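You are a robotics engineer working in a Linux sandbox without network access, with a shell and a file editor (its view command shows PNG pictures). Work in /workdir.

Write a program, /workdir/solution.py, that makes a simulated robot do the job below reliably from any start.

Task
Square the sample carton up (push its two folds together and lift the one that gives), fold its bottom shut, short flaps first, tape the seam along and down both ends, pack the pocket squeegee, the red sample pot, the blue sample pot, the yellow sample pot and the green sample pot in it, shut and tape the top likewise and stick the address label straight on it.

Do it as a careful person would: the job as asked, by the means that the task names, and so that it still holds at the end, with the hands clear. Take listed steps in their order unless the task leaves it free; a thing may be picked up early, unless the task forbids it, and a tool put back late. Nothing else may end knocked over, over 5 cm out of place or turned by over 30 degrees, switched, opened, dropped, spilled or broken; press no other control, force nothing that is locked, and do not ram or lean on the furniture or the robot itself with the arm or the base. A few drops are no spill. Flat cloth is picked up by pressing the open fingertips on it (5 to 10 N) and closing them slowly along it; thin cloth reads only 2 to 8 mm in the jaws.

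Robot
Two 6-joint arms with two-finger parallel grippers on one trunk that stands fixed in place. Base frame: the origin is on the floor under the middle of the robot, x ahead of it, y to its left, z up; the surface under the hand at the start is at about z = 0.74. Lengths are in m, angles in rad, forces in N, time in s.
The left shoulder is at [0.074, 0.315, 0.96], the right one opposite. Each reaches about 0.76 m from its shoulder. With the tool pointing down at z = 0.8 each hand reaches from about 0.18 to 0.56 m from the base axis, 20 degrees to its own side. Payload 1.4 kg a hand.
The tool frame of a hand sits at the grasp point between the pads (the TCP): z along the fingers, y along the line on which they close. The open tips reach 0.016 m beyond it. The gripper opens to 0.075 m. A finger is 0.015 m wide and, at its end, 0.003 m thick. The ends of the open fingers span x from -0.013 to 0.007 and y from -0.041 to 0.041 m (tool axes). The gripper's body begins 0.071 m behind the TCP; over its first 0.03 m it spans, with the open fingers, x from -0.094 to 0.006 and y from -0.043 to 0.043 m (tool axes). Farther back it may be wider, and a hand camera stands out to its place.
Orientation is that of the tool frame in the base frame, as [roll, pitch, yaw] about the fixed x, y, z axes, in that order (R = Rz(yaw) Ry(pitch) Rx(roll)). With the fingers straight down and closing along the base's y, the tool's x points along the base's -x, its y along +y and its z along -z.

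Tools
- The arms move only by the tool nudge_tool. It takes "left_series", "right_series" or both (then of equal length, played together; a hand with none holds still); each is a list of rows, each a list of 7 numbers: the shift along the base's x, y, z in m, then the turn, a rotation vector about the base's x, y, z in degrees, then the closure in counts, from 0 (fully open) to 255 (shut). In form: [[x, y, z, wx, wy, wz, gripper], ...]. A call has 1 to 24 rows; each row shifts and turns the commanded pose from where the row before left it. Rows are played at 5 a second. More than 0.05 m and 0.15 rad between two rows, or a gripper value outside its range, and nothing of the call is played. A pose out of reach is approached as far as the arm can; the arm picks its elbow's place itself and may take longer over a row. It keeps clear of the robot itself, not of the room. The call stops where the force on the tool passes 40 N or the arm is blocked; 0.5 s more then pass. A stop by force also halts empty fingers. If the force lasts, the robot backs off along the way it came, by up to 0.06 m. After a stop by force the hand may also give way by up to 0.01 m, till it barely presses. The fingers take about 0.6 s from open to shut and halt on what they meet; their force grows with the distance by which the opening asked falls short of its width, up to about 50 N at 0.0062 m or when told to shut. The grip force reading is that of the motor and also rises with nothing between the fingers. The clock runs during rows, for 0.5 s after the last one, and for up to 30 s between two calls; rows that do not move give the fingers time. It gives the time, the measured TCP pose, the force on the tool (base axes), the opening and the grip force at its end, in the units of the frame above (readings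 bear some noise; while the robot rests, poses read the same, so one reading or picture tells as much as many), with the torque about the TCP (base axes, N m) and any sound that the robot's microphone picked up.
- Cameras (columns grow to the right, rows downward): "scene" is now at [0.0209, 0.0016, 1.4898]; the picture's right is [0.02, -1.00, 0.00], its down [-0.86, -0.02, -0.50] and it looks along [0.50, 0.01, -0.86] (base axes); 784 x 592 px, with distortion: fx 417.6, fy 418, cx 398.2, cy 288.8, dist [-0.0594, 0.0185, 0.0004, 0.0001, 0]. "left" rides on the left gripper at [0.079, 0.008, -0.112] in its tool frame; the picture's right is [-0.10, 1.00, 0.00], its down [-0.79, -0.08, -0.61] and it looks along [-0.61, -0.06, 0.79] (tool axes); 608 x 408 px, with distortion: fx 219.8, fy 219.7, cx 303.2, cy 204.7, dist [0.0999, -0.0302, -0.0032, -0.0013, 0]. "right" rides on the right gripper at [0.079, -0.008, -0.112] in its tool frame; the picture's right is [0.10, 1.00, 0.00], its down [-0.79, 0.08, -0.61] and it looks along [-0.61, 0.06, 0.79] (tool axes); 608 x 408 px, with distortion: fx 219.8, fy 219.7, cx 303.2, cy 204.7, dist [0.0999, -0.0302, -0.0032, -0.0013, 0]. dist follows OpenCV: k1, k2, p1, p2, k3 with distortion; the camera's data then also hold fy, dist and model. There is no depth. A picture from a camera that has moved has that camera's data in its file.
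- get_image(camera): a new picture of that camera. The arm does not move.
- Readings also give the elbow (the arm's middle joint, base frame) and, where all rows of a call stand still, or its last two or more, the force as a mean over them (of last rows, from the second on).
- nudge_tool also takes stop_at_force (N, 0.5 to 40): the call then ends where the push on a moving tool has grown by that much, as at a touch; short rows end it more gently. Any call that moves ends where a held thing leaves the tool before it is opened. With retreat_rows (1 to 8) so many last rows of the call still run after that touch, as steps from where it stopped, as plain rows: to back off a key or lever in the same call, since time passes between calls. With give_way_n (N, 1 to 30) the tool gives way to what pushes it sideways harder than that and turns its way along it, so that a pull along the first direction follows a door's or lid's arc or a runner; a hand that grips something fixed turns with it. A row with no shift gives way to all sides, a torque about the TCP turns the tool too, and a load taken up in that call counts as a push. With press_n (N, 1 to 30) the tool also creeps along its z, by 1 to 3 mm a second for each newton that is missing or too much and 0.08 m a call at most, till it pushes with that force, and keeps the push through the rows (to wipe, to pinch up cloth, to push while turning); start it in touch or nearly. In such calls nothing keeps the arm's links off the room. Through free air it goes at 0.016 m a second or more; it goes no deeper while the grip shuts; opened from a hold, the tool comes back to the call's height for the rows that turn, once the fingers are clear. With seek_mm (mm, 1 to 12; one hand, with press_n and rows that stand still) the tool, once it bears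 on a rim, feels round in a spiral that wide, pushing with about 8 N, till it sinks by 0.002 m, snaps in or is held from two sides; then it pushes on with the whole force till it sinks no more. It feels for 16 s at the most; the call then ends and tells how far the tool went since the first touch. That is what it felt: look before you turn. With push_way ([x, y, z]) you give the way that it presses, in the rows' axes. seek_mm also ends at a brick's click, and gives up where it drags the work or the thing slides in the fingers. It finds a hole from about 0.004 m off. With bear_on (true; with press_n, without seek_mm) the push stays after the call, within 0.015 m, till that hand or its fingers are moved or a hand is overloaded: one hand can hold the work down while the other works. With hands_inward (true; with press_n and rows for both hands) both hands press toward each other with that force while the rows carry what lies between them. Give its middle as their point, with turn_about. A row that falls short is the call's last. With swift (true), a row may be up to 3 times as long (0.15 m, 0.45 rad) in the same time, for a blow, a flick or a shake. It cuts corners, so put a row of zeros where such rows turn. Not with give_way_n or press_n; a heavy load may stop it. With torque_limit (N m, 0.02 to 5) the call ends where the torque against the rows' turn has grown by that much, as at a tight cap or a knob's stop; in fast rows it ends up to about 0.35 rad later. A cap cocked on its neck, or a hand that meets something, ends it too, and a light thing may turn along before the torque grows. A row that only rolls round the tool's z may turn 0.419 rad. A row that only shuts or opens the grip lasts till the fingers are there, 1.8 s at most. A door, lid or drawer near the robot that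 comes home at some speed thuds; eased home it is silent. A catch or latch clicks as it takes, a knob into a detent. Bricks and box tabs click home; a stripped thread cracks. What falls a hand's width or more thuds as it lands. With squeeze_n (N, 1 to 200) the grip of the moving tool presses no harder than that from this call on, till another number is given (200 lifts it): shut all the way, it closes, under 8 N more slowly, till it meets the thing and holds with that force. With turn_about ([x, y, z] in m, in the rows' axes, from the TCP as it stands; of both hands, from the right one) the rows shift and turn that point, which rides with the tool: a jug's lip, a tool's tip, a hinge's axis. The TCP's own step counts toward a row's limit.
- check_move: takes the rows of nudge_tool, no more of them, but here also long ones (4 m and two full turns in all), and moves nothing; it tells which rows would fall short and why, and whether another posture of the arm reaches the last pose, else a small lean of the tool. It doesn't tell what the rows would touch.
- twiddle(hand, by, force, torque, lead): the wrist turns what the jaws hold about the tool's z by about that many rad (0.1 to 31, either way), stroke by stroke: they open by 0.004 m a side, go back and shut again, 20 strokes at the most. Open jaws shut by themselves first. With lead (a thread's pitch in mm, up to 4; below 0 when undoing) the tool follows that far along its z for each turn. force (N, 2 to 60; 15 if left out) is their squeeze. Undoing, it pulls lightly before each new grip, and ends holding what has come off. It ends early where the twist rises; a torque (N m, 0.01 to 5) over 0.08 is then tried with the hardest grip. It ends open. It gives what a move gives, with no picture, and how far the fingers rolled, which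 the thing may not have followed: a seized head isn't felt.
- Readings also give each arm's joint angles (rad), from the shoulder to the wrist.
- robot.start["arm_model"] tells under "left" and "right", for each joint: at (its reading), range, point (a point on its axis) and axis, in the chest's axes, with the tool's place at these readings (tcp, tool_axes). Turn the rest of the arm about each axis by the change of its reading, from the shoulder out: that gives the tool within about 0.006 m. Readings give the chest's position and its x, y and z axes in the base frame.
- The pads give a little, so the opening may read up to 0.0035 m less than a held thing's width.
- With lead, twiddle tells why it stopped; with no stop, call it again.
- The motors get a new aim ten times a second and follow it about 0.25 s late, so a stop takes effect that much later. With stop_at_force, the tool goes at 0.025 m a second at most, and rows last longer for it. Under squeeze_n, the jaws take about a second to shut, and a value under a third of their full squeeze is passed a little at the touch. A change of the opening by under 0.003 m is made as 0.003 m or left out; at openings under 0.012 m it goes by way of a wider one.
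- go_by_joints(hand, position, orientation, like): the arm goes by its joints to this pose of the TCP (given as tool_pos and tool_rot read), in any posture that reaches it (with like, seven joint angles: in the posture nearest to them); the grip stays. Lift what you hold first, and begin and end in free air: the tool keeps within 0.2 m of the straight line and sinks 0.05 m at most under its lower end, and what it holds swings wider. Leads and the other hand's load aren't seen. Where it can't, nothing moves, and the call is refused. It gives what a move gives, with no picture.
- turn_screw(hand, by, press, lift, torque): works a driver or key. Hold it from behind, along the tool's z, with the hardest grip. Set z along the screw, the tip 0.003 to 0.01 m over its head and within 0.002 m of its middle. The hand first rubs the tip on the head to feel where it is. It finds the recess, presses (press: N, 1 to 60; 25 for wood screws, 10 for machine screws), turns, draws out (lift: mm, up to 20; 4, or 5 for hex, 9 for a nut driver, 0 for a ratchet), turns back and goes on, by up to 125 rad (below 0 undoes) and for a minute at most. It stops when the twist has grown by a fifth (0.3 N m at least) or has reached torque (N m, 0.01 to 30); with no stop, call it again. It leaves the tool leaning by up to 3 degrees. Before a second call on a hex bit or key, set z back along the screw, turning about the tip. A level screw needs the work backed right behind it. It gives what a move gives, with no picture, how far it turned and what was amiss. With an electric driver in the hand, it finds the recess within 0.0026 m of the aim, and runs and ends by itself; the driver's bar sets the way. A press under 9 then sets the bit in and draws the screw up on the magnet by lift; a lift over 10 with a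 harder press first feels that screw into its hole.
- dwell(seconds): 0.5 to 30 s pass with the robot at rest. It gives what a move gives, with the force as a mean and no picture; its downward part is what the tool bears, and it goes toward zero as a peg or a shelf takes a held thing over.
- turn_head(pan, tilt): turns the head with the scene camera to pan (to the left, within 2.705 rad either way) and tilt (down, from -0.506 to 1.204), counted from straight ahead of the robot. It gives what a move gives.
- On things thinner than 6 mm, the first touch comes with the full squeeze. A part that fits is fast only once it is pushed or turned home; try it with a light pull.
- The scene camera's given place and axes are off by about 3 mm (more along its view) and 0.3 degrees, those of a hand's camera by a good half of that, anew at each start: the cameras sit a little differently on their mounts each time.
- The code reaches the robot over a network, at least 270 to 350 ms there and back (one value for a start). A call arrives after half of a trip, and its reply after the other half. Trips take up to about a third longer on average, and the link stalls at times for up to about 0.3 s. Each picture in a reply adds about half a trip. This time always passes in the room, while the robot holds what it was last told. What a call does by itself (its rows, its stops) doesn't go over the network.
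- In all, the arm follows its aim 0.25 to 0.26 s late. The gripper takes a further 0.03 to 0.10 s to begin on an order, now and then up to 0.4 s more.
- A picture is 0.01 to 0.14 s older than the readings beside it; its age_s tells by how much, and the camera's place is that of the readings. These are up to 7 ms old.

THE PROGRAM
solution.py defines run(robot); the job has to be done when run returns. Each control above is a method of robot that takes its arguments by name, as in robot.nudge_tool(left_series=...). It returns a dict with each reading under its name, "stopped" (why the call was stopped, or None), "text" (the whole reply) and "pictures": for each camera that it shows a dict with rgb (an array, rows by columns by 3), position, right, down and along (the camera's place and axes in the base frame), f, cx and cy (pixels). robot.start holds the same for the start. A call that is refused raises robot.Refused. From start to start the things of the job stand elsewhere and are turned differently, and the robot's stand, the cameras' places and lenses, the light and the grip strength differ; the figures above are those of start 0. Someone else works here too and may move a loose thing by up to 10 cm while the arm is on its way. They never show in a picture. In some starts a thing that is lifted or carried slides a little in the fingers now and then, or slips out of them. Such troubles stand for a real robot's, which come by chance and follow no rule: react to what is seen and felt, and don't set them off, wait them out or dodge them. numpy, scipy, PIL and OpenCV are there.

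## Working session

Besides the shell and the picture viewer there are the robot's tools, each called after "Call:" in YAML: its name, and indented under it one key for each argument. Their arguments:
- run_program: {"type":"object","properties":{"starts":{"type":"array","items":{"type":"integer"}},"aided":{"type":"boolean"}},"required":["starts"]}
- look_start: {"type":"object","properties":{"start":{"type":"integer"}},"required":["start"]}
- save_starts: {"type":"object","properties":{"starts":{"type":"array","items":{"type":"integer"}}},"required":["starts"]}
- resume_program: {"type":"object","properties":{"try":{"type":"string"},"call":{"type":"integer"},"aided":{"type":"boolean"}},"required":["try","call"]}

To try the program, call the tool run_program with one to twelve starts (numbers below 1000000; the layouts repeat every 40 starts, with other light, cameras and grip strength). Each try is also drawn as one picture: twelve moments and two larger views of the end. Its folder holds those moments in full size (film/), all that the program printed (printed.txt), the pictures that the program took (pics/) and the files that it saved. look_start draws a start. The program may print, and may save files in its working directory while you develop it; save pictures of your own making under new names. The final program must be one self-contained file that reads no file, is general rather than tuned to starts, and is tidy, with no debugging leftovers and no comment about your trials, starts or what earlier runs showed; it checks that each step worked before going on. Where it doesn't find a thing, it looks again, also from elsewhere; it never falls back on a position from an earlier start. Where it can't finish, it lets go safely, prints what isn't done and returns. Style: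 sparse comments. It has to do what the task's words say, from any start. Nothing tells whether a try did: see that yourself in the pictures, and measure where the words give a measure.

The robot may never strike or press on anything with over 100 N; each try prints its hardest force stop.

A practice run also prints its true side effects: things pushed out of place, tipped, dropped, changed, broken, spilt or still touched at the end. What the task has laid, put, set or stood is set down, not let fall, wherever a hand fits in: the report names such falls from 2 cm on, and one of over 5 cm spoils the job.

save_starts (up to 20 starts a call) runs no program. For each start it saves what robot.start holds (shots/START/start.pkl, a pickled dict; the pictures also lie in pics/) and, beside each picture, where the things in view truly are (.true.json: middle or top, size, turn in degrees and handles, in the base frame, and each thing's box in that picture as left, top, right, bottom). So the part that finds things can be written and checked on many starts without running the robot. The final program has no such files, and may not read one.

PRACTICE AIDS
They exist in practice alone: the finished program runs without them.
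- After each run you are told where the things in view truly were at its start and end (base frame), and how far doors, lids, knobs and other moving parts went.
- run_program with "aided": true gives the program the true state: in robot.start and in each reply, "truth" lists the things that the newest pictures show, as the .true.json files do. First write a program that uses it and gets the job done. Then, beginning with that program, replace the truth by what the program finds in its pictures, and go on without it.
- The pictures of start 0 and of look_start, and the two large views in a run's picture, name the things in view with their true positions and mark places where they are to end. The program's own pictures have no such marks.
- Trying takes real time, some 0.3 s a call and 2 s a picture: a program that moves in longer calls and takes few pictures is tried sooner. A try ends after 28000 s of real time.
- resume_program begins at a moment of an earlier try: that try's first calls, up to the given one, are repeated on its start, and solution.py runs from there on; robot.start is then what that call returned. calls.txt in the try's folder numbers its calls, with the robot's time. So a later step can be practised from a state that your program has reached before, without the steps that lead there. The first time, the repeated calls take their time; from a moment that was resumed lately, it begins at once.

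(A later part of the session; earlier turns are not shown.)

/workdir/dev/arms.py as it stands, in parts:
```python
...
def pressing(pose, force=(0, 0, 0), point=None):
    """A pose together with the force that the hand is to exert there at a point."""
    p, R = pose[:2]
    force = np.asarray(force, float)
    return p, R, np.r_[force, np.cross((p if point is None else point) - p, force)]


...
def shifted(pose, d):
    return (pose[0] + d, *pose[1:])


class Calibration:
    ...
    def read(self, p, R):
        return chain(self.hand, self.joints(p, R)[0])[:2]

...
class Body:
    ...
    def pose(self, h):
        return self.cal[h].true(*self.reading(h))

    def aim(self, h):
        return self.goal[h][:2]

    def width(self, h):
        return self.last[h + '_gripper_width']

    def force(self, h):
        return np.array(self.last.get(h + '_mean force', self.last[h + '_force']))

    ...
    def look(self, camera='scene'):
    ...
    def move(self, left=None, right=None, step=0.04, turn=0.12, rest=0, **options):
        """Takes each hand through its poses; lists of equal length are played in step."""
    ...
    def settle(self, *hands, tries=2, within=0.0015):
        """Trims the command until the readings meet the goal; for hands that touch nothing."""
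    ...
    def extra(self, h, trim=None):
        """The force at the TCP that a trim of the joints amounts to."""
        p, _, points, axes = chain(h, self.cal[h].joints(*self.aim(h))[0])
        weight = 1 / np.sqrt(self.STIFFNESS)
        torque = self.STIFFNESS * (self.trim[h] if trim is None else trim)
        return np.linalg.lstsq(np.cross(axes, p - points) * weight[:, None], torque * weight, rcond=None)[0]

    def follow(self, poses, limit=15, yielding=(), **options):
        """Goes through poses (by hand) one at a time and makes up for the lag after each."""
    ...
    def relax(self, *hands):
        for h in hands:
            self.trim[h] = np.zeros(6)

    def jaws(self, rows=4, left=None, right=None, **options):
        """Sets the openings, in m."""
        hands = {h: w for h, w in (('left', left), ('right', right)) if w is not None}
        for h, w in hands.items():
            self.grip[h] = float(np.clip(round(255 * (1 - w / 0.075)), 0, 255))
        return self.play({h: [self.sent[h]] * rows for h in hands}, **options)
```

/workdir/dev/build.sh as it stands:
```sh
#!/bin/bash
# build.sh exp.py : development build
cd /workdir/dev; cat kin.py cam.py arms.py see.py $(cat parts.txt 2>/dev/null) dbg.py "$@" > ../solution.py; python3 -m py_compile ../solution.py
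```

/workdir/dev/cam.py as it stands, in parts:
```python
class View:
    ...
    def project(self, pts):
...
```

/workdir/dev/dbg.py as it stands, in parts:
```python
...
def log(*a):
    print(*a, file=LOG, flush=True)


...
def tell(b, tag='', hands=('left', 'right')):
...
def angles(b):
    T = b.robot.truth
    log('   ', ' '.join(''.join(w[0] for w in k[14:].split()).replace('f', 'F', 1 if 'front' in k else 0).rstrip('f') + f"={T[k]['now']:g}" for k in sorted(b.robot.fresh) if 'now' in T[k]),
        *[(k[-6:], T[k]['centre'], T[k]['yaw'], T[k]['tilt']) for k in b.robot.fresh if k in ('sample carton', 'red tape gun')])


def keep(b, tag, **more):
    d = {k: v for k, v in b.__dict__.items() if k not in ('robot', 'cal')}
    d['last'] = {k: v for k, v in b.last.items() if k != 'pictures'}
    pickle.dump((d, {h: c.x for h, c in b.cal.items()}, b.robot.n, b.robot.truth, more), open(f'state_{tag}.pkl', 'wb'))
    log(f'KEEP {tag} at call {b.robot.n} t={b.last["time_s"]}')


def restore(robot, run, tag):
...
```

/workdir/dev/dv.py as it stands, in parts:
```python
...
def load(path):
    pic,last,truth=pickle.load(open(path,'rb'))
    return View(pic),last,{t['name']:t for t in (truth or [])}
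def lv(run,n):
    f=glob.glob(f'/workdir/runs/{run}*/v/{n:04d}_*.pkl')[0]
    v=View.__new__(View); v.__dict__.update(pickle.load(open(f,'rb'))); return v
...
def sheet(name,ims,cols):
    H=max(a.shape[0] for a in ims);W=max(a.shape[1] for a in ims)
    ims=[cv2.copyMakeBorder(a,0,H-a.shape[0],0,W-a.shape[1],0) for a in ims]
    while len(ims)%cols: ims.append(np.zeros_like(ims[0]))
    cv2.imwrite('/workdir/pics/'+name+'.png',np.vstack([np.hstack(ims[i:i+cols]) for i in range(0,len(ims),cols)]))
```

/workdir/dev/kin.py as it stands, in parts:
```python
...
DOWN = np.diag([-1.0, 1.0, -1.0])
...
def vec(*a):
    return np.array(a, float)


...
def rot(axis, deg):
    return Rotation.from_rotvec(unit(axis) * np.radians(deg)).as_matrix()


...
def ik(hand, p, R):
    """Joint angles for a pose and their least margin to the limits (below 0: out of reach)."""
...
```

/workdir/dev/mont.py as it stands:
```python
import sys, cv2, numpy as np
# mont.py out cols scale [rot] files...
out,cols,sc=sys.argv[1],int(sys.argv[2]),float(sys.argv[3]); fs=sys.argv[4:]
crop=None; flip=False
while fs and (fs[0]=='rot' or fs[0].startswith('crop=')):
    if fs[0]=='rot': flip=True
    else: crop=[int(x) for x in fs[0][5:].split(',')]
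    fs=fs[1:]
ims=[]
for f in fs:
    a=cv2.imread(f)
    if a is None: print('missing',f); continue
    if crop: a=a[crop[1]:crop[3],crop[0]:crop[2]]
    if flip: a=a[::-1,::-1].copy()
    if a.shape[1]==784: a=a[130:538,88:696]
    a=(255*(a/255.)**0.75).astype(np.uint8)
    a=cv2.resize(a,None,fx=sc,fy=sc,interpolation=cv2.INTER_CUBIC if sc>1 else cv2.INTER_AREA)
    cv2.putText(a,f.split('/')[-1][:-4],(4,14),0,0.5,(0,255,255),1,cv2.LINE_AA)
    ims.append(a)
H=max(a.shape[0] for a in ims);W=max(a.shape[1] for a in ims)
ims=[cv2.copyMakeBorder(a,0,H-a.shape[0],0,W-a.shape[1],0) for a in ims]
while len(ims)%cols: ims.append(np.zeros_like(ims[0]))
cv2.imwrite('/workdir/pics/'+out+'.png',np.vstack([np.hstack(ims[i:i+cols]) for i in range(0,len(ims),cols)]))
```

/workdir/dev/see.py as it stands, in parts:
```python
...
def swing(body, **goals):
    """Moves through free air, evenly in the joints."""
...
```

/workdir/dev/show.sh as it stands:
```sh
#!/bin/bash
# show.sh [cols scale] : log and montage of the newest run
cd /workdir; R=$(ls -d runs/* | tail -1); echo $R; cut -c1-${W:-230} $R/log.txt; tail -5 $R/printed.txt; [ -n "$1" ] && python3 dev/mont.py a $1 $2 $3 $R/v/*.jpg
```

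```bash
cd /workdir/dev; ./show.sh 3 0.5
```

```text
runs/032_start16
#144 t=341.4 long -8 [-0.8  0.4  0.7] [-0.   0.3  0.1] | l [516. -27. 984.] lag [ 2. -0.  4.] [-0.5 -0.9 -0. ] F [ 5. -2.  2.] w 0.0 | r [ 339. -125.  971.] lag [-0. -2. -3.] [-0.3  0.1 -0.1] F [-3.  0. -2.] w 0.0
#145 t=342.9 long 0 [0.2 0.4 0.6] [-1.5 -0.7  1.1] | l [500. -32. 981.] lag [-7. -2. -0.] [-0.6  1.4 -0.6] F [1. 1. 0.] w 0.0 | r [ 351. -119.  975.] lag [5. 1. 1.] [ 0.1 -1.  -0.4] F [-0. -1.  0.] w 0.0
#146 t=344.0 long 5 [0.5 0.9 1. ] [-2.2 -0.7  1.5] | l [500. -34. 979.] lag [-3. -2. -2.] [ 0.1  0.6 -0.3] F [6. 0. 0.] w 0.0 | r [ 354. -119.  975.] lag [ 3. -1.  0.] [-0.1 -0.5 -0.5] F [-4. -2. -1.] w 0.0
#147 t=345.1 long 10 [0.5 0.9 1.2] [-1.9 -0.1  1.3] | l [497. -33. 979.] lag [-1.  0. -2.] [0.3 0.  0.1] F [-6.  5. -1.] w 0.0 | r [ 355. -118.  975.] lag [-1. -2. -1.] [-0.4  0.3 -0.5] F [-5. -2. -1.] w 0.0
    bb=6.3 bw=89.7 Fb=8 Ft=1.3 lb=91.5 lw=90.3 rb=91.3 rw=90.3 ('carton', [0.371, -0.108, 0.866], -65.0, 90)
#149 t=346.9 long 16 [0.2 0.6 1.5] [-1.4  0.2  1.3] | l [495. -32. 977.] lag [ 2.  3. -3.] [ 0.6 -0.3  0.6] F [ 2.  4. -0.] w 0.0 | r [ 359. -115.  973.] lag [-3. -1. -3.] [-0.4  0.8  0.2] F [-5. -3.  0.] w 0.0
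#150 t=348.2 long 23 [-0.6  0.3  2. ] [-0.4  0.6  1. ] | l [493. -34. 975.] lag [ 5.  4. -4.] [ 0.7 -0.5  0.9] F [6. 3. 1.] w 0.0 | r [ 363. -111.  972.] lag [-5. -1. -3.] [-0.1  1.3  0.5] F [-7. -4.  1.] w 0.0
#151 t=349.5 long 30 [-1.8 -0.2  2.1] [0.5 0.9 1.1] | l [490. -35. 975.] lag [ 8.  5. -1.] [ 0.4 -1.8  1.3] F [9. 2. 2.] w 0.0 | r [ 368. -109.  968.] lag [-7. -2. -6.] [-0.5  2.1  0.2] F [-9. -4.  1.] w 0.0
    bb=14.9 bw=89.8 Fb=24.1 Ft=0.8 lb=91.5 lw=90.2 rb=91.3 rw=90.2 ('carton', [0.373, -0.108, 0.866], -65.0, 90)
#153 t=351.4 long 38 [-2.5 -0.5  2.1] [0.9 0.9 1.9] | l [480. -39. 972.] lag [5. 2. 0.] [ 0.6 -1.   0.6] F [12. -1.  4.] w 0.0 | r [ 375. -106.  964.] lag [-6. -2. -7.] [-0.7  2.3  0.2] F [-10.  -4.  -0.] w 0.0
#154 t=352.6 long 46 [-2.3 -0.1  2.8] [1.8 1.3 2.2] | l [467. -44. 962.] lag [-3. -0. -5.] [1.  0.7 0.1] F [-0.  4.  3.] w 0.0 | r [ 380. -104.  960.] lag [-7. -2. -7.] [-0.6  1.9  0.2] F [-8. -3.  3.] w 0.0
#155 t=353.7 long 54 [-0.2  0.3  3.5] [1.7 1.2 2.7] | l [449. -48. 954.] lag [-16.  -3.  -7.] [ 0.5  3.4 -1.7] F [6. 0. 2.] w 0.0 | r [392. -99. 960.] lag [-1. -1. -3.] [-0.5  0.5 -0.6] F [-8. -4.  2.] w 0.0
    bb=70.6 bw=89.4 Fb=40.4 Ft=-1 lb=91.5 lw=90.6 rb=91.3 rw=90.6 ('carton', [0.387, -0.104, 0.866], -63.0, 90)
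#157 t=355.5 long 62 [0.9 0.6 4.5] [1.8 1.6 2.2] | l [451. -47. 946.] lag [-10.  -0.  -9.] [ 0.5  2.7 -1.2] F [4. 1. 3.] w 0.0 | r [399. -97. 960.] lag [ 1. -1.  2.] [-0.1 -0.3  0.1] F [-4. -2.  6.] w 0.0
#158 t=356.7 long 70 [1.3 0.4 5.2] [2.1 1.6 1.2] | l [454. -46. 942.] lag [-4.  2. -7.] [ 0.6  1.3 -0.3] F [3. 0. 3.] w 0.0 | r [405. -92. 959.] lag [3. 2. 6.] [ 0.4 -1.5 -0.1] F [-6. -3.  5.] w 0.0
#159 t=358.0 long 78 [ 1.4 -0.2  5.5] [2.  1.7 0.1] | l [455. -46. 937.] lag [-1.  3. -4.] [0.9 0.9 0.3] F [-1.  2.  2.] w 0.0 | r [410. -91. 954.] lag [6. 3. 9.] [ 1.  -1.8  0.2] F [-7. -4.  8.] w 0.0
#160 t=359.3 long 85 [ 1.1 -0.5  5.8] [ 1.   1.  -0.2] | l [456. -47. 932.] lag [ 2.  3. -3.] [ 1.  -0.1  0.6] F [ 6. -2.  4.] w 0.0 | r [413. -89. 947.] lag [8. 4. 8.] [ 1.2 -2.   0.3] F [-2. -2.  9.] w 0.0
#161 t=360.5 long 88 [ 0.6 -0.5  6.1] [0.2 0.4 0.4] | l [457. -49. 931.] lag [ 3.  1. -1.] [ 0.2 -0.6  0.5] F [-6.  1.  2.] w 0.0 | r [408. -91. 938.] lag [3. 2. 1.] [ 0.6 -0.8  0.1] F [-1. -1.  9.] w 0.0
    bb=87.6 bw=89.9 Fb=79.8 Ft=3.1 lb=91.5 lw=90.1 rb=91.3 rw=90.1 ('carton', [0.395, -0.101, 0.866], -62.0, 90)
#170 t=400.9 free | l [ 492.  -36. 1022.] lag [2. 1. 3.] [-0.2 -0.5  0.2] F [-7.  2. -2.] w 0.0 | r [ 386. -208. 1016.] lag [-4.  2.  0.] [ 0.  -0.2 -0. ] F [-4.  0. -3.] w 0.0
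    bb=51.5 bw=90.6 Fb=51 Ft=2.1 lb=91.4 lw=89.4 rb=91.3 rw=89.4 ('carton', [0.395, -0.101, 0.866], -63.0, 90)
[ 0.4635 -0.0665  0.913 ] [ 0.464  -0.8858  0.    ]
KEEP long at call 171 t=400.9
#176 t=412.3 part | l [437. -30. 929.] lag [-15.  13. -18.] [3.6 3.7 0.1] F [-4.  3. 13.] w 69.6 | r [ 386. -208. 1016.] lag [-4.  2.  0.] [ 0.1 -0.1 -0.1] F [-1.  0. -1.] w 0.0
    bb=90.4 bw=90.7 Fb=89.1 lb=91.4 lt=1.3 lw=89.3 rb=91.3 rw=89.3 ('carton', [0.395, -0.101, 0.866], -62.0, 90)
#179 t=416.2 held | l [441. -28. 927.] lag [-10.  15.  -8.] [3.3 2.1 0.7] F [-3.  4. 18.] w 36.3 | r [ 386. -208. 1016.] lag [-4.  2.  0.] [ 0.1 -0.1 -0.1] F [-2.  0. -1.] w 0.0
    bb=90.4 bw=90.7 Fb=90.4 lb=91.4 lt=1.3 lw=89.3 rb=91.3 rw=89.3 ('carton', [0.391, -0.103, 0.866], -62.0, 90)
KEEP held at call 180 t=416.2
```

View /workdir/pics/a.png

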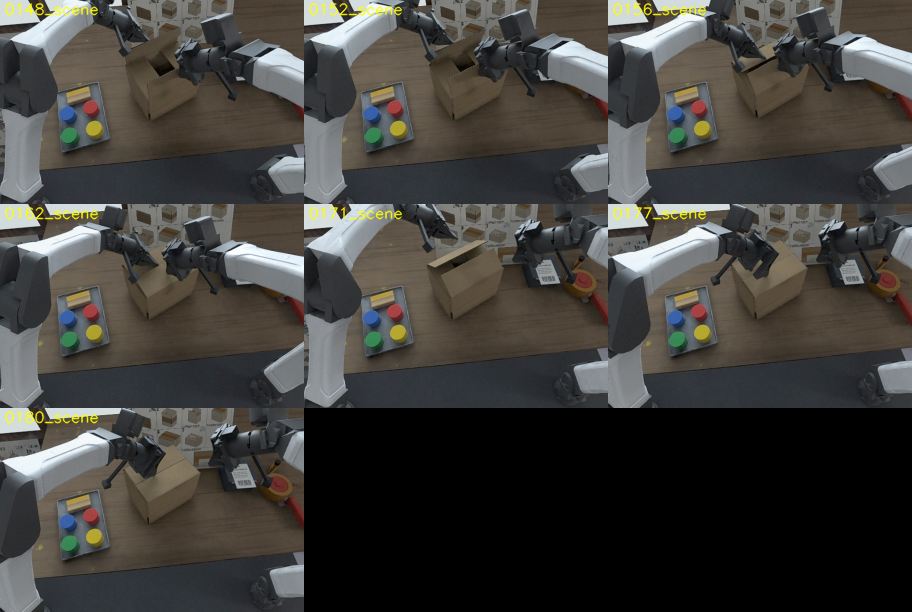

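```bash
cd /workdir/dev
cat > gun.py <<'E'


ROLLER = vec(0.139, -0.049, 0)
GRIP_AT = vec(-0.055, -0.017, -0.006)
GRIP = rot(Y, -15) @ DOWN @ rot(Z, 180)


def upright_gun(u, lean):
    """The gun's axes, nose down, to lay tape along -u."""
    return rot(np.cross(Z, u), -lean) @ np.column_stack([-Z, u, np.cross(u, Z)])


def rolling(point, G, force=(0, 0, 0)):
    return pressing((point + G @ (GRIP_AT - ROLLER), G @ GRIP), force, point)


def roller_now(body):
    p, R = body.pose('right')
    G = R @ GRIP.T
    return p + G @ (ROLLER - GRIP_AT), G
E
echo "job.py gun.py" > parts.txt
cat > k6.py <<'E'
from dv import *
exec(open('job.py').read()); exec(open('gun.py').read())
o=vec(0.407,-0.555,0.769)
g=o+rot(Z,7)@GRIP_AT
for yaw in (7,15,20,25,30):
    q,m=ik('right',g,rot(Z,yaw)@GRIP); print(yaw,q,m)
u=rot(Z,-62)@X; rim=vec(0.4595,-0.068,0.919)
for s,z,lean in ((0.14,0.06,5),(0.14,-0.05,5),(0.121,0.01,10),(0,0.012,15),(-0.11,0.012,45),(-0.121,-0.055,50),(-0.121,-0.055,30)):
    p=rolling(rim+s*u+z*Z,upright_gun(u,lean)); print(s,z,lean,p[0],*ik('right',*p[:2]))
print(upright_gun(u,20), rot(Z,-62)@rot(Y,-20)@np.column_stack([-Z,X,-Y]))
E
python3 k6.py
```

```text
7 [-0.9434  0.6389  2.003   0.3707  1.3423  2.0909] -0.031865303855938
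15 [-0.9571  0.6738  1.934   0.4418  1.3254  1.9341] 0.12489713512767864
20 [-0.9631  0.6973  1.8877  0.4882  1.3179  1.8381] 0.2208678470693448
25 [-0.9673  0.7219  1.8394  0.5358  1.3127  1.7438] 0.3152180111588365
30 [-0.9696  0.7474  1.7893  0.5841  1.3098  1.6511] 0.4079031778497142
0.14 0.06 5 [ 0.5376 -0.202   1.1751] [ 0.1005  0.0268  1.5575  0.2648  1.2188 -0.1885] 1.0793045078164742
0.14 -0.05 5 [ 0.5376 -0.202   1.0651] [ 0.1005  0.0239  2.0001 -0.175   1.2188 -0.1885] 1.053933401564319
0.121 0.01 10 [ 0.5206 -0.1701  1.1256] [ 0.2229 -0.0516  1.8408  0.0454  1.3589 -0.2373] 1.2132024390318545
0 0.012 15 [ 0.4557 -0.0481  1.1267] [ 0.6711 -0.0755  1.8662  0.0406  1.8143 -0.2064] 1.1878180088706345
-0.11 0.012 45 [0.3594 0.1331 1.0908] [ 1.2482  0.3814  1.5538 -0.056   2.4945 -0.5538] 0.6125445954409905
-0.121 -0.055 50 [0.3479 0.1547 1.0132] [ 1.2948  0.5412  1.6591 -0.323   2.5576 -0.6315] 0.549414284473706
-0.121 -0.055 30 [0.3755 0.1028 1.048 ] [ 1.155   0.2765  1.8103 -0.1973  2.3444 -0.3122] 0.7625546028779562
[[ 0.1606  0.4412 -0.8829]
 [-0.302  -0.8297 -0.4695]
 [-0.9397  0.342  -0.    ]] [[ 0.1606  0.4412 -0.8829]
 [-0.302  -0.8297 -0.4695]
 [-0.9397  0.342   0.    ]]
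```

```bash
cd /workdir/dev; cat > e19.py <<'E'


def gtell(b, tag):
    r, G = roller_now(b)
    p, R = b.aim('right')
    r0 = p + R @ GRIP.T @ (ROLLER - GRIP_AT)
    C = np.column_stack([U, np.cross(Z, U), Z])
    log(f'#{b.robot.n} {tag} roller {((r - RIM) @ C * 1000).round()} lag {((r - r0) @ C * 1000).round()} F {(b.force("right") @ C).round()} extra {(b.extra("right") @ C).round(1)} w {b.width("right") * 1000:.1f} Fl {(b.force("left") @ C).round()}')


U, RIM = rot(Z, -62) @ X, vec(0.4595, -0.068, 0.919)


def run(robot):
    b, m = restore(robot, '032_start16', 'held')
    o = vec(0.407, -0.555, 0.769)
    g, R = o + rot(Z, 7) @ GRIP_AT, rot(Z, 15) @ GRIP
    b.jaws(right=0.07, rows=1)
    b.move(right=(vec(0.36, -0.4, 1.02), b.aim('right')[1]))
    swing(b, right=(g + 0.16 * Z, R))
    b.move(right=(g + 0.05 * Z, R)); b.settle('right')
    b.move(right=(g, R), step=0.015); b.settle('right')
    b.look('right')
    b.jaws(right=0, rows=5)
    tell(b, 'gripped'); b.look(); angles(b)
    b.load['right'] = (3.7, GRIP.T @ (vec(0.015, 0, 0) - GRIP_AT))
    b.move(right=[(g + 0.03 * Z, R), (g + vec(0, 0.05, 0.25), rot(Z, 25) @ GRIP)], step=0.02)
    tell(b, 'lifted'); b.look(); angles(b)
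    swing(b, right=rolling(RIM + 0.2 * U + 0.08 * Z, upright_gun(U, 5)))
    b.settle('right')
    gtell(b, 'over'); b.look(); angles(b)
    b.move(right=rolling(RIM + 0.14 * U - 0.05 * Z, upright_gun(U, 5)), step=0.02); b.settle('right')
    gtell(b, 'beside'); b.look(); angles(b)
    keep(b, 'beside')
    def go(s, z, lean, f):
        b.follow([{'right': rolling(RIM + s * U + z * Z, upright_gun(U, lean), f)}], yielding=('right',), step=0.01)
        gtell(b, f'{s:.3f} {z:.3f}')
    for z in (-0.05, -0.05, -0.035, -0.02, -0.005):
        go(0.121, z, 5, -5 * U)
    b.look(); angles(b)
    for a in (30, 60, 90):
        n = U * np.cos(np.radians(a)) + Z * np.sin(np.radians(a))
        go(0.107 + 0.013 * (n @ U), -0.001 + 0.013 * n[2], 5 + a / 9, -5 * n)
    for s in (0.09, 0.07, 0.05, 0.03):
        go(s, 0.012, 15, -8 * Z)
    b.look(); angles(b)
    log(b.robot.fresh)
    keep(b, 'half')
E
./build.sh e19.py
```

```text
(no output)
```

Call:
resume_program:
  try: "032_start16"
  call: 180
  aided: true

```text
start 16: the program ran to its end; ended at 472 s after 33 calls; force stops 0; side effects: parcel back bottom is still touched; parcel front bottom is still touched; parcel gun is still touched; picture: runs/033_start16/film.png
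truly, at the start (base frame, m): sample carton middle [0.407, -0.03, 0.742], turned -85.0 degrees; pocket squeegee middle [0.456, 0.258, 0.755], turned 105.0 degrees; sample carton inside top [0.363, -0.034, 0.818], turned -85.0 degrees; red sample pot middle [0.387, 0.2, 0.765], turned 90.0 degrees; blue sample pot middle [0.37, 0.285, 0.765], turned 99.0 degrees; yellow sample pot middle [0.304, 0.183, 0.765], turned 108.0 degrees; green sample pot middle [0.287, 0.268, 0.765], turned 117.0 degrees; address label middle [0.483, -0.394, 0.815], turned -91.0 degrees; sample carton front bottom flap middle [0.319, -0.038, 0.742], turned to 0.0 degrees (shut 90.0, open 0.0); sample carton left bottom flap middle [0.32, -0.007, 0.748], turned to 0.0 degrees (shut 90.0, open 0.0); sample carton back bottom flap middle [0.331, -0.187, 0.751], turned to 0.0 degrees (shut 90.0, open 0.0); goods tray middle [0.379, 0.243, 0.746], turned 102.0 degrees; sample carton left wall middle [0.405, 0.0, 0.748], turned to 2.0 degrees (shut 90.0, open 0.0); sample carton back wall middle [0.419, -0.18, 0.751], turned to 178.0 degrees (shut 90.0, open 0.0); sample carton left top flap middle [0.49, 0.006, 0.748], turned to 0.0 degrees (shut 90.0, open 0.0); sample carton front top flap middle [0.496, -0.023, 0.742], turned to 0.0 degrees (shut 90.0, open 0.0)
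truly, at the end (base frame, m): sample carton middle [0.383, -0.093, 0.866], turned -65.0 degrees; pocket squeegee middle [0.456, 0.258, 0.755], turned 105.0 degrees; sample carton inside top [0.453, -0.061, 0.911], turned -65.0 degrees; red sample pot middle [0.387, 0.2, 0.765], turned 90.0 degrees; blue sample pot middle [0.37, 0.285, 0.765], turned 99.0 degrees; yellow sample pot middle [0.304, 0.183, 0.765], turned 108.0 degrees; green sample pot middle [0.287, 0.268, 0.765], turned 117.0 degrees; address label middle [0.483, -0.394, 0.815], turned -91.0 degrees; sample carton left bottom flap middle [0.424, 0.001, 0.912], turned to 91.7 degrees (shut 90.0, open 0.0); sample carton back bottom flap middle [0.489, -0.046, 0.917], turned to 90.4 degrees (shut 90.0, open 0.0); sample carton front bottom flap middle [0.418, -0.077, 0.917], turned to 90.4 degrees (shut 90.0, open 0.0); red tape gun middle [0.491, -0.169, 1.011], turned -87.0 degrees; sample carton left wall middle [0.408, 0.036, 0.866], turned to 89.4 degrees (shut 90.0, open 0.0); sample carton back wall middle [0.523, -0.03, 0.866], turned to 90.6 degrees (shut 90.0, open 0.0); sample carton right bottom flap middle [0.482, -0.123, 0.912], turned to 91.6 degrees (shut 90.0, open 0.0); sample carton right wall middle [0.498, -0.158, 0.866], turned to 89.4 degrees (shut 90.0, open 0.0)
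truly, parts that move: sample carton front bottom flap turns from 90 (shut) to 0 (open) degrees: 0 at the start, 0 to 90.4 on the way, 90.4 at the end; sample carton left bottom flap turns from 90 (shut) to 0 (open) degrees: 0 at the start, 0 to 91.7 on the way, 91.7 at the end; sample carton back bottom flap turns from 90 (shut) to 0 (open) degrees: 0 at the start, 0 to 90.4 on the way, 90.4 at the end; sample carton left wall turns from 90 (shut) to 0 (open) degrees: 2 at the start, 2 to 91.4 on the way, 89.4 at the end; sample carton back wall turns from 90 (shut) to 0 (open) degrees: 178 at the start, 88.6 to 178 on the way, 90.6 at the end; sample carton left top flap turns from 90 (shut) to 0 (open) degrees: 0 at the start, 0 to 1.3 on the way, 1.3 at the end; sample carton front top flap turns from 90 (shut) to 0 (open) degrees: 0 at the start, -1 to 4.6 on the way, 2.1 at the end; sample carton right bottom flap turns from 90 (shut) to 0 (open) degrees: 91.4 at the start, 91.3 to 91.6 on the way, 91.6 at the end
```

```bash
cd /workdir/dev; ./show.sh 3 0.6
```

```text
runs/033_start16
#191 t=438.2 gripped | l [441. -29. 927.] lag [-10.  15.  -8.] [3.3 2.1 0.7] F [-1.  3. 19.] w 36.2 | r [ 355. -582.  762.] lag [ 1. -3. -1.] [-0.6 -0.1 -0.2] F [0. 1. 1.] w 21.9
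    bb=90.4 bw=90.7 Fb=90.4 lb=91.4 lw=89.4 rb=91.3 rw=89.4 ('carton', [0.391, -0.103, 0.866], -62.0, 90) ('pe gun', [0.404, -0.55, 0.769], 15.0, 0)
#193 t=442.6 lifted | l [441. -29. 927.] lag [-10.  15.  -8.] [3.3 2.1 0.7] F [-2.  3. 20.] w 36.2 | r [ 354. -532. 1005.] lag [-1. -3. -8.] [-0.2  0.9 -0.3] F [-2.  0. -7.] w 21.9
    bb=90.4 bw=90.6 Fb=90.4 lb=91.4 lw=89.4 rb=91.3 rw=89.4 ('carton', [0.391, -0.103, 0.866], -62.0, 90) ('pe gun', [0.395, -0.497, 1.011], 25.0, 1)
#196 over roller [199.  -0.  80.] lag [-1. -0. -0.] F [-0. -0. -6.] extra [-0.7 -0.9  0.7] w 21.9 Fl [-2. -0. 20.]
    bb=90.4 bw=90.6 Fb=90.4 lb=91.4 lw=89.4 rb=91.3 rw=89.4 ('carton', [0.391, -0.103, 0.866], -62.0, 90) ('pe gun', [0.577, -0.279, 1.148], -79.0, 89)
#198 beside roller [139.  -1. -51.] lag [-1. -1. -1.] F [ 2.  2. -3.] extra [-0.6 -0.6  0.8] w 21.9 Fl [-4.  1. 19.]
    bb=90.4 bw=90.6 Fb=90.4 lb=91.4 lw=89.4 rb=91.3 rw=89.4 ('carton', [0.391, -0.103, 0.866], -62.0, 90) ('pe gun', [0.55, -0.225, 1.018], -83.0, 88)
KEEP beside at call 199 t=452.6
  #200 nudge_tool ['heard: rip']
#200 0.121 -0.050 roller [114.  -2. -50.] lag [-7. -2. -0.] F [ 6.  2. -3.] extra [-1.5 -1.8  1.2] w 21.9 Fl [-3. -0. 19.]
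#201 0.121 -0.050 roller [114.  -1. -50.] lag [-7. -1.  0.] F [ 7.  1. -4.] extra [-1.5 -1.5  1.1] w 21.9 Fl [-4.  1. 21.]
  #202 nudge_tool ['heard: rip']
#202 0.121 -0.035 roller [114.  -2. -42.] lag [-7. -2. -7.] F [ 4. -0. -7.] extra [-1.6 -1.9  1.7] w 21.9 Fl [-3.  1. 20.]
  #203 nudge_tool ['heard: rip']
#203 0.121 -0.020 roller [114.  -1. -22.] lag [-7. -1. -2.] F [ 6. -1. -6.] extra [-1.7 -2.8  2. ] w 21.9 Fl [-4.  0. 19.]
  #204 nudge_tool ['heard: rip']
#204 0.121 -0.005 roller [105.   6.   2.] lag [-16.   6.   7.] F [ 4.  0. -2.] extra [-2.2 -2.8  1.5] w 21.9 Fl [-3. -0. 19.]
    bb=90.4 bw=90.6 Fb=90.4 lb=91.4 lw=89.4 rb=91.3 rw=89.4 ('carton', [0.392, -0.103, 0.866], -62.0, 90) ('pe gun', [0.537, -0.198, 1.071], -58.0, 90)
  #206 nudge_tool ['heard: rip']
#206 0.118 0.005 roller [65. -3.  5.] lag [-53.  -3.  -1.] F [ 1. -1. -1.] extra [-2.1  0.5 -0.7] w 21.9 Fl [-3.  1. 19.]
  #207 nudge_tool ['heard: rip']
#207 0.114 0.010 roller [82.  6.  4.] lag [-32.   6.  -6.] F [1. 2. 4.] extra [ 1.3  1.3 -1.9] w 21.9 Fl [-3.  1. 20.]
  #208 nudge_tool ['heard: rip, snap']
#208 0.107 0.012 roller [122. -48. -44.] lag [ 15. -48. -56.] F [ 1. -2. -3.] extra [ 2.2 13.1 -3.5] w 21.9 Fl [-3.  1. 20.]
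#209 0.090 0.012 roller [121. -31. -68.] lag [ 31. -31. -80.] F [ 4.  2. -1.] extra [-0.2 14.7 -3.2] w 21.9 Fl [-3.  1. 19.]
#210 0.070 0.012 roller [118. -33. -66.] lag [ 48. -33. -78.] F [ 7. -0. -3.] extra [-3.6 14.3 -2.7] w 21.9 Fl [-3. -1. 19.]
#211 0.050 0.012 roller [114. -37. -64.] lag [ 64. -37. -76.] F [12.  1. -2.] extra [-6.9 13.1 -2.2] w 21.9 Fl [-3. -0. 18.]
#212 0.030 0.012 roller [103. -42. -63.] lag [ 73. -42. -75.] F [15. -4. -6.] extra [-9.  11.9 -1.7] w 22.3 Fl [-5. -1. 20.]
    bb=90.4 bw=90.6 Fb=90.4 lb=91.7 lw=89.4 rb=91.6 rw=89.4 ('carton', [0.383, -0.093, 0.866], -65.0, 90) ('pe gun', [0.491, -0.169, 1.011], -87.0, 83)
['sample carton', 'pocket squeegee', 'sample carton inside', 'red sample pot', 'blue sample pot', 'yellow sample pot', 'green sample pot', 'address label', 'sample carton left bottom flap', 'sample carton back bottom flap', 'sampl
KEEP half at call 213 t=471.8
```

View /workdir/pics/a.png

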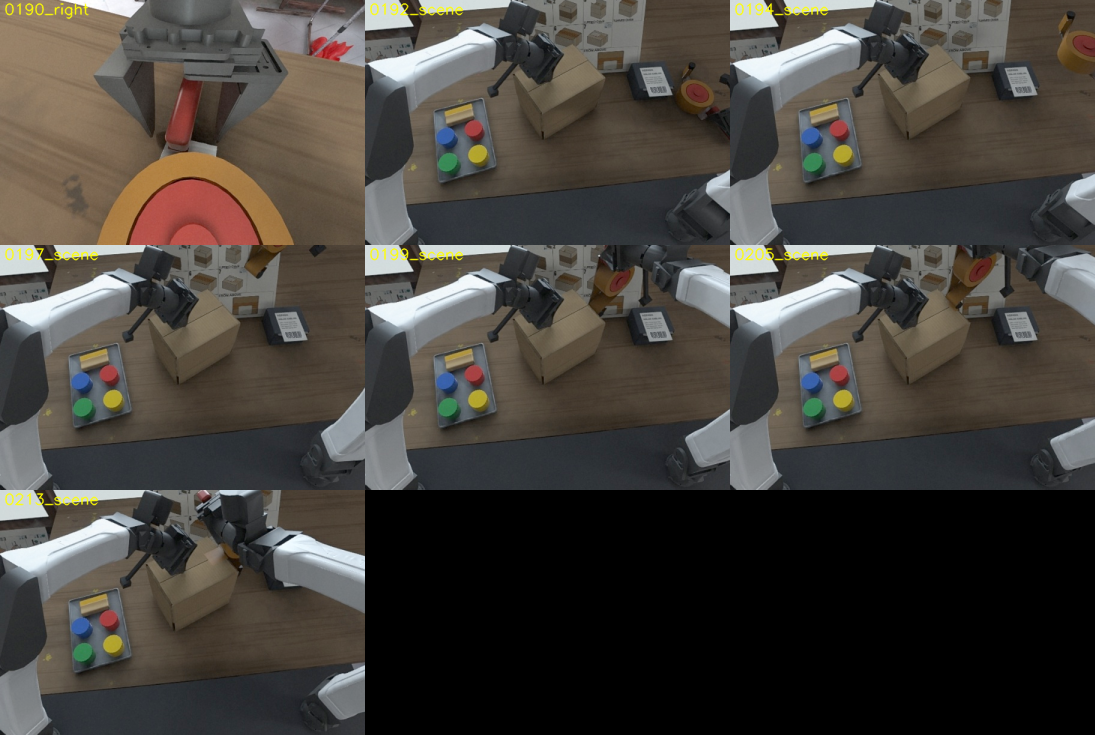

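```bash
cd /workdir/dev; python3 - <<'E'
from dv import *
ims=[]
for n in (199,205,213):
    v=lv('033',n); c=v.project(vec(0.5,-0.14,0.93)).astype(int)
    ims.append(cv2.resize(v.rgb[c[1]-75:c[1]+75,c[0]-70:c[0]+70,::-1],None,fx=3,fy=3,interpolation=cv2.INTER_CUBIC))
sheet('b',[(255*(i/255.)**0.7).astype(np.uint8) for i in ims],3)
print([k for k in v.truth if 'carton' not in k])
E
ls ../runs/033_start16/film | head -20
```

```text
['pocket squeegee', 'red sample pot', 'blue sample pot', 'yellow sample pot', 'green sample pot', 'address label', 'red tape gun']
00_335s.png
01_354s.png
02_392s.png
03_413s.png
04_417s.png
05_439s.png
06_443s.png
07_450s.png
08_453s.png
09_461s.png
10_472s.png
11_472s.png
```

View /workdir/pics/b.png

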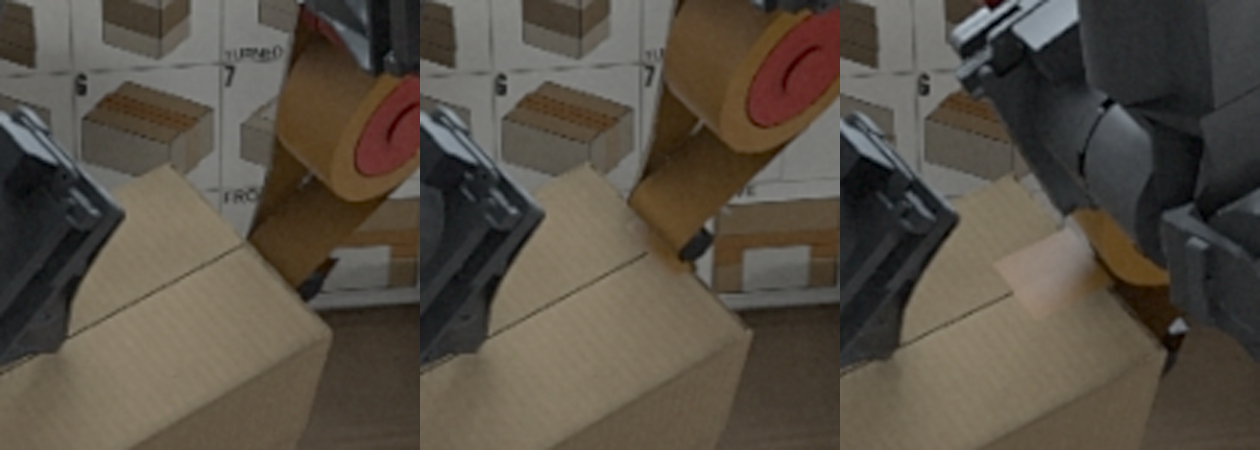

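View /workdir/runs/033_start16/film.png

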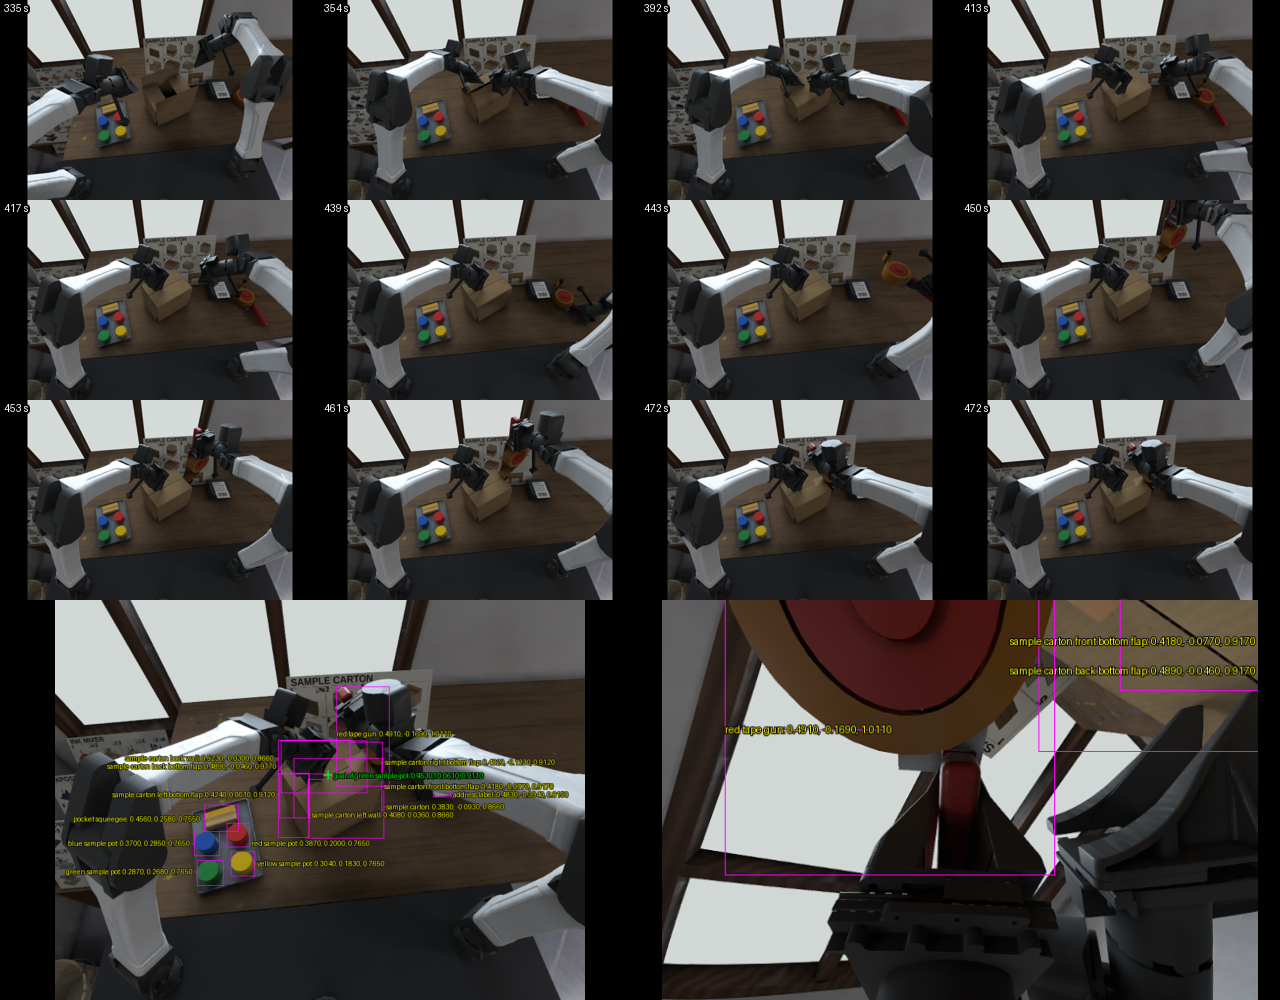

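```bash
cd /workdir/dev; python3 - <<'E'
s=open('e19.py').read()
i=s.index('def run')
open('e20.py','w').write(s[:i]+'''def run(robot):
    b, m = restore(robot, '033_start16', 'beside')
    W = np.cross(Z, U)
    def at(s, z, lean, f):
        return rolling(RIM + (s - 0.006) * U + (z - 0.007) * Z - 0.005 * W, upright_gun(U, lean), f)
    def go(*way, **kw):
        b.move(right=[at(*w) for w in way], step=0.008, turn=0.05, **kw)
        gtell(b, str(way[-1][:3]))
    go((0.121, -0.05, 5, 0 * U), (0.121, -0.05, 5, -4 * U))
    go((0.121, -0.02, 5, -4 * U + Z))
    go((0.121, -0.003, 5, -1.5 * U + Z))
    go((0.121, 0.016, 8, -1.5 * U + Z))
    go((0.095, 0.016, 12, -1.0 * U))
    go((0.09, 0.012, 15, -U - 6 * Z))
    b.look(); angles(b)
    go((0.06, 0.012, 15, -U - 8 * Z))
    go((0.03, 0.012, 15, -U - 10 * Z))
    b.look(); angles(b)
    keep(b, 'half')
    b.relax('left')
    p = pressing(b.pose('left'))
    b.move(left=[shifted(p, 0.015 * Z), shifted(p, 0.06 * Z - 0.06 * U)], step=0.015)
    b.look(); angles(b)
    swing(b, left=(vec(0.3, 0.45, 1.0), rot(Y, -30) @ DOWN))
    go((-0.02, 0.012, 25, -U - 8 * Z))
    go((-0.08, 0.012, 50, -U - 8 * Z))
    b.look(); angles(b)
    keep(b, 'end')
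    go((-0.1, 0.012, 55, -U - 2 * Z))
    go((-0.125, 0.01, 55, -U - 1.5 * Z))
    go((-0.125, -0.015, 55, -1.5 * Z))
    b.look(); angles(b)
    go((-0.118, -0.035, 55, 1.0 * U - 1.5 * Z))
    go((-0.114, -0.07, 55, 1.0 * U - 1.5 * Z))
    b.look(); angles(b)
    keep(b, 'down')
    for lean in (45, 35, 25):
        go((-0.116, -0.07, lean, 1.0 * U - 1.5 * Z))
    b.look(); angles(b)
    go((-0.15, -0.08, 25, 0 * U))
    go((-0.2, 0.0, 25, 0 * U))
    b.look(); angles(b)
    keep(b, 'cut')
''')
E
./build.sh e20.py
```

```text
(no output)
```

Call:
resume_program:
  try: "033_start16"
  call: 199
  aided: true

```text
start 16: the program ran to its end; ended at 509 s after 30 calls; force stops 0; side effects: parcel gun is still touched; picture: runs/034_start16/film.png
truly, at the start (base frame, m): sample carton middle [0.407, -0.03, 0.742], turned -85.0 degrees; pocket squeegee middle [0.456, 0.258, 0.755], turned 105.0 degrees; sample carton inside top [0.363, -0.034, 0.818], turned -85.0 degrees; red sample pot middle [0.387, 0.2, 0.765], turned 90.0 degrees; blue sample pot middle [0.37, 0.285, 0.765], turned 99.0 degrees; yellow sample pot middle [0.304, 0.183, 0.765], turned 108.0 degrees; green sample pot middle [0.287, 0.268, 0.765], turned 117.0 degrees; address label middle [0.483, -0.394, 0.815], turned -91.0 degrees; sample carton front bottom flap middle [0.319, -0.038, 0.742], turned to 0.0 degrees (shut 90.0, open 0.0); sample carton left bottom flap middle [0.32, -0.007, 0.748], turned to 0.0 degrees (shut 90.0, open 0.0); sample carton back bottom flap middle [0.331, -0.187, 0.751], turned to 0.0 degrees (shut 90.0, open 0.0); goods tray middle [0.379, 0.243, 0.746], turned 102.0 degrees; sample carton left wall middle [0.405, 0.0, 0.748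], turned to 2.0 degrees (shut 90.0, open 0.0); sample carton back wall middle [0.419, -0.18, 0.751], turned to 178.0 degrees (shut 90.0, open 0.0); sample carton left top flap middle [0.49, 0.006, 0.748], turned to 0.0 degrees (shut 90.0, open 0.0); sample carton front top flap middle [0.496, -0.023, 0.742], turned to 0.0 degrees (shut 90.0, open 0.0)
truly, at the end (base frame, m): sample carton middle [0.404, -0.13, 0.866], turned -63.0 degrees; sample carton inside top [0.472, -0.095, 0.911], turned -63.0 degrees; blue sample pot middle [0.37, 0.285, 0.765], turned 99.0 degrees; yellow sample pot middle [0.304, 0.183, 0.765], turned 108.0 degrees; green sample pot middle [0.287, 0.268, 0.765], turned 117.0 degrees; address label middle [0.483, -0.394, 0.815], turned -91.0 degrees; red tape gun middle [0.36, 0.127, 1.072], turned -62.0 degrees; sample carton left bottom flap middle [0.44, -0.035, 0.912], turned to 91.5 degrees (shut 90.0, open 0.0); sample carton left wall middle [0.423, -0.001, 0.866], turned to 89.4 degrees (shut 90.0, open 0.0); goods tray middle [0.379, 0.243, 0.746], turned 102.0 degrees; sample carton back bottom flap middle [0.507, -0.079, 0.917], turned to 90.4 degrees (shut 90.0, open 0.0); sample carton front bottom flap middle [0.438, -0.113, 0.917], turned to 90.4 degrees (shut 90.0, open 0.0); sample carton back wall middle [0.541, -0.061, 0.866], turned to 90.6 degrees (shut 90.0, open 0.0); sample carton right bottom flap middle [0.504, -0.156, 0.912], turned to 91.6 degrees (shut 90.0, open 0.0); sample carton front top flap middle [0.405, -0.13, 0.778], turned to 1.4 degrees (shut 90.0, open 0.0)
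truly, parts that move: sample carton front bottom flap turns from 90 (shut) to 0 (open) degrees: 0 at the start, 0 to 90.4 on the way, 90.4 at the end; sample carton left bottom flap turns from 90 (shut) to 0 (open) degrees: 0 at the start, 0 to 91.6 on the way, 91.5 at the end; sample carton back bottom flap turns from 90 (shut) to 0 (open) degrees: 0 at the start, 0 to 90.4 on the way, 90.4 at the end; sample carton left wall turns from 90 (shut) to 0 (open) degrees: 2 at the start, 2 to 89.4 on the way, 89.4 at the end; sample carton back wall turns from 90 (shut) to 0 (open) degrees: 178 at the start, 90.6 to 178 on the way, 90.6 at the end; sample carton left top flap turns from 90 (shut) to 0 (open) degrees: 0 at the start, 0 to 1.3 on the way, 1.2 at the end; sample carton front top flap turns from 90 (shut) to 0 (open) degrees: 0 at the start, 0 to 2.5 on the way, 1.4 at the end; sample carton right bottom flap turns from 90 (shut) to 0 (open) degrees: 91.3 at the start, 91.3 to 91.6 on the way, 91.6 at the end
```

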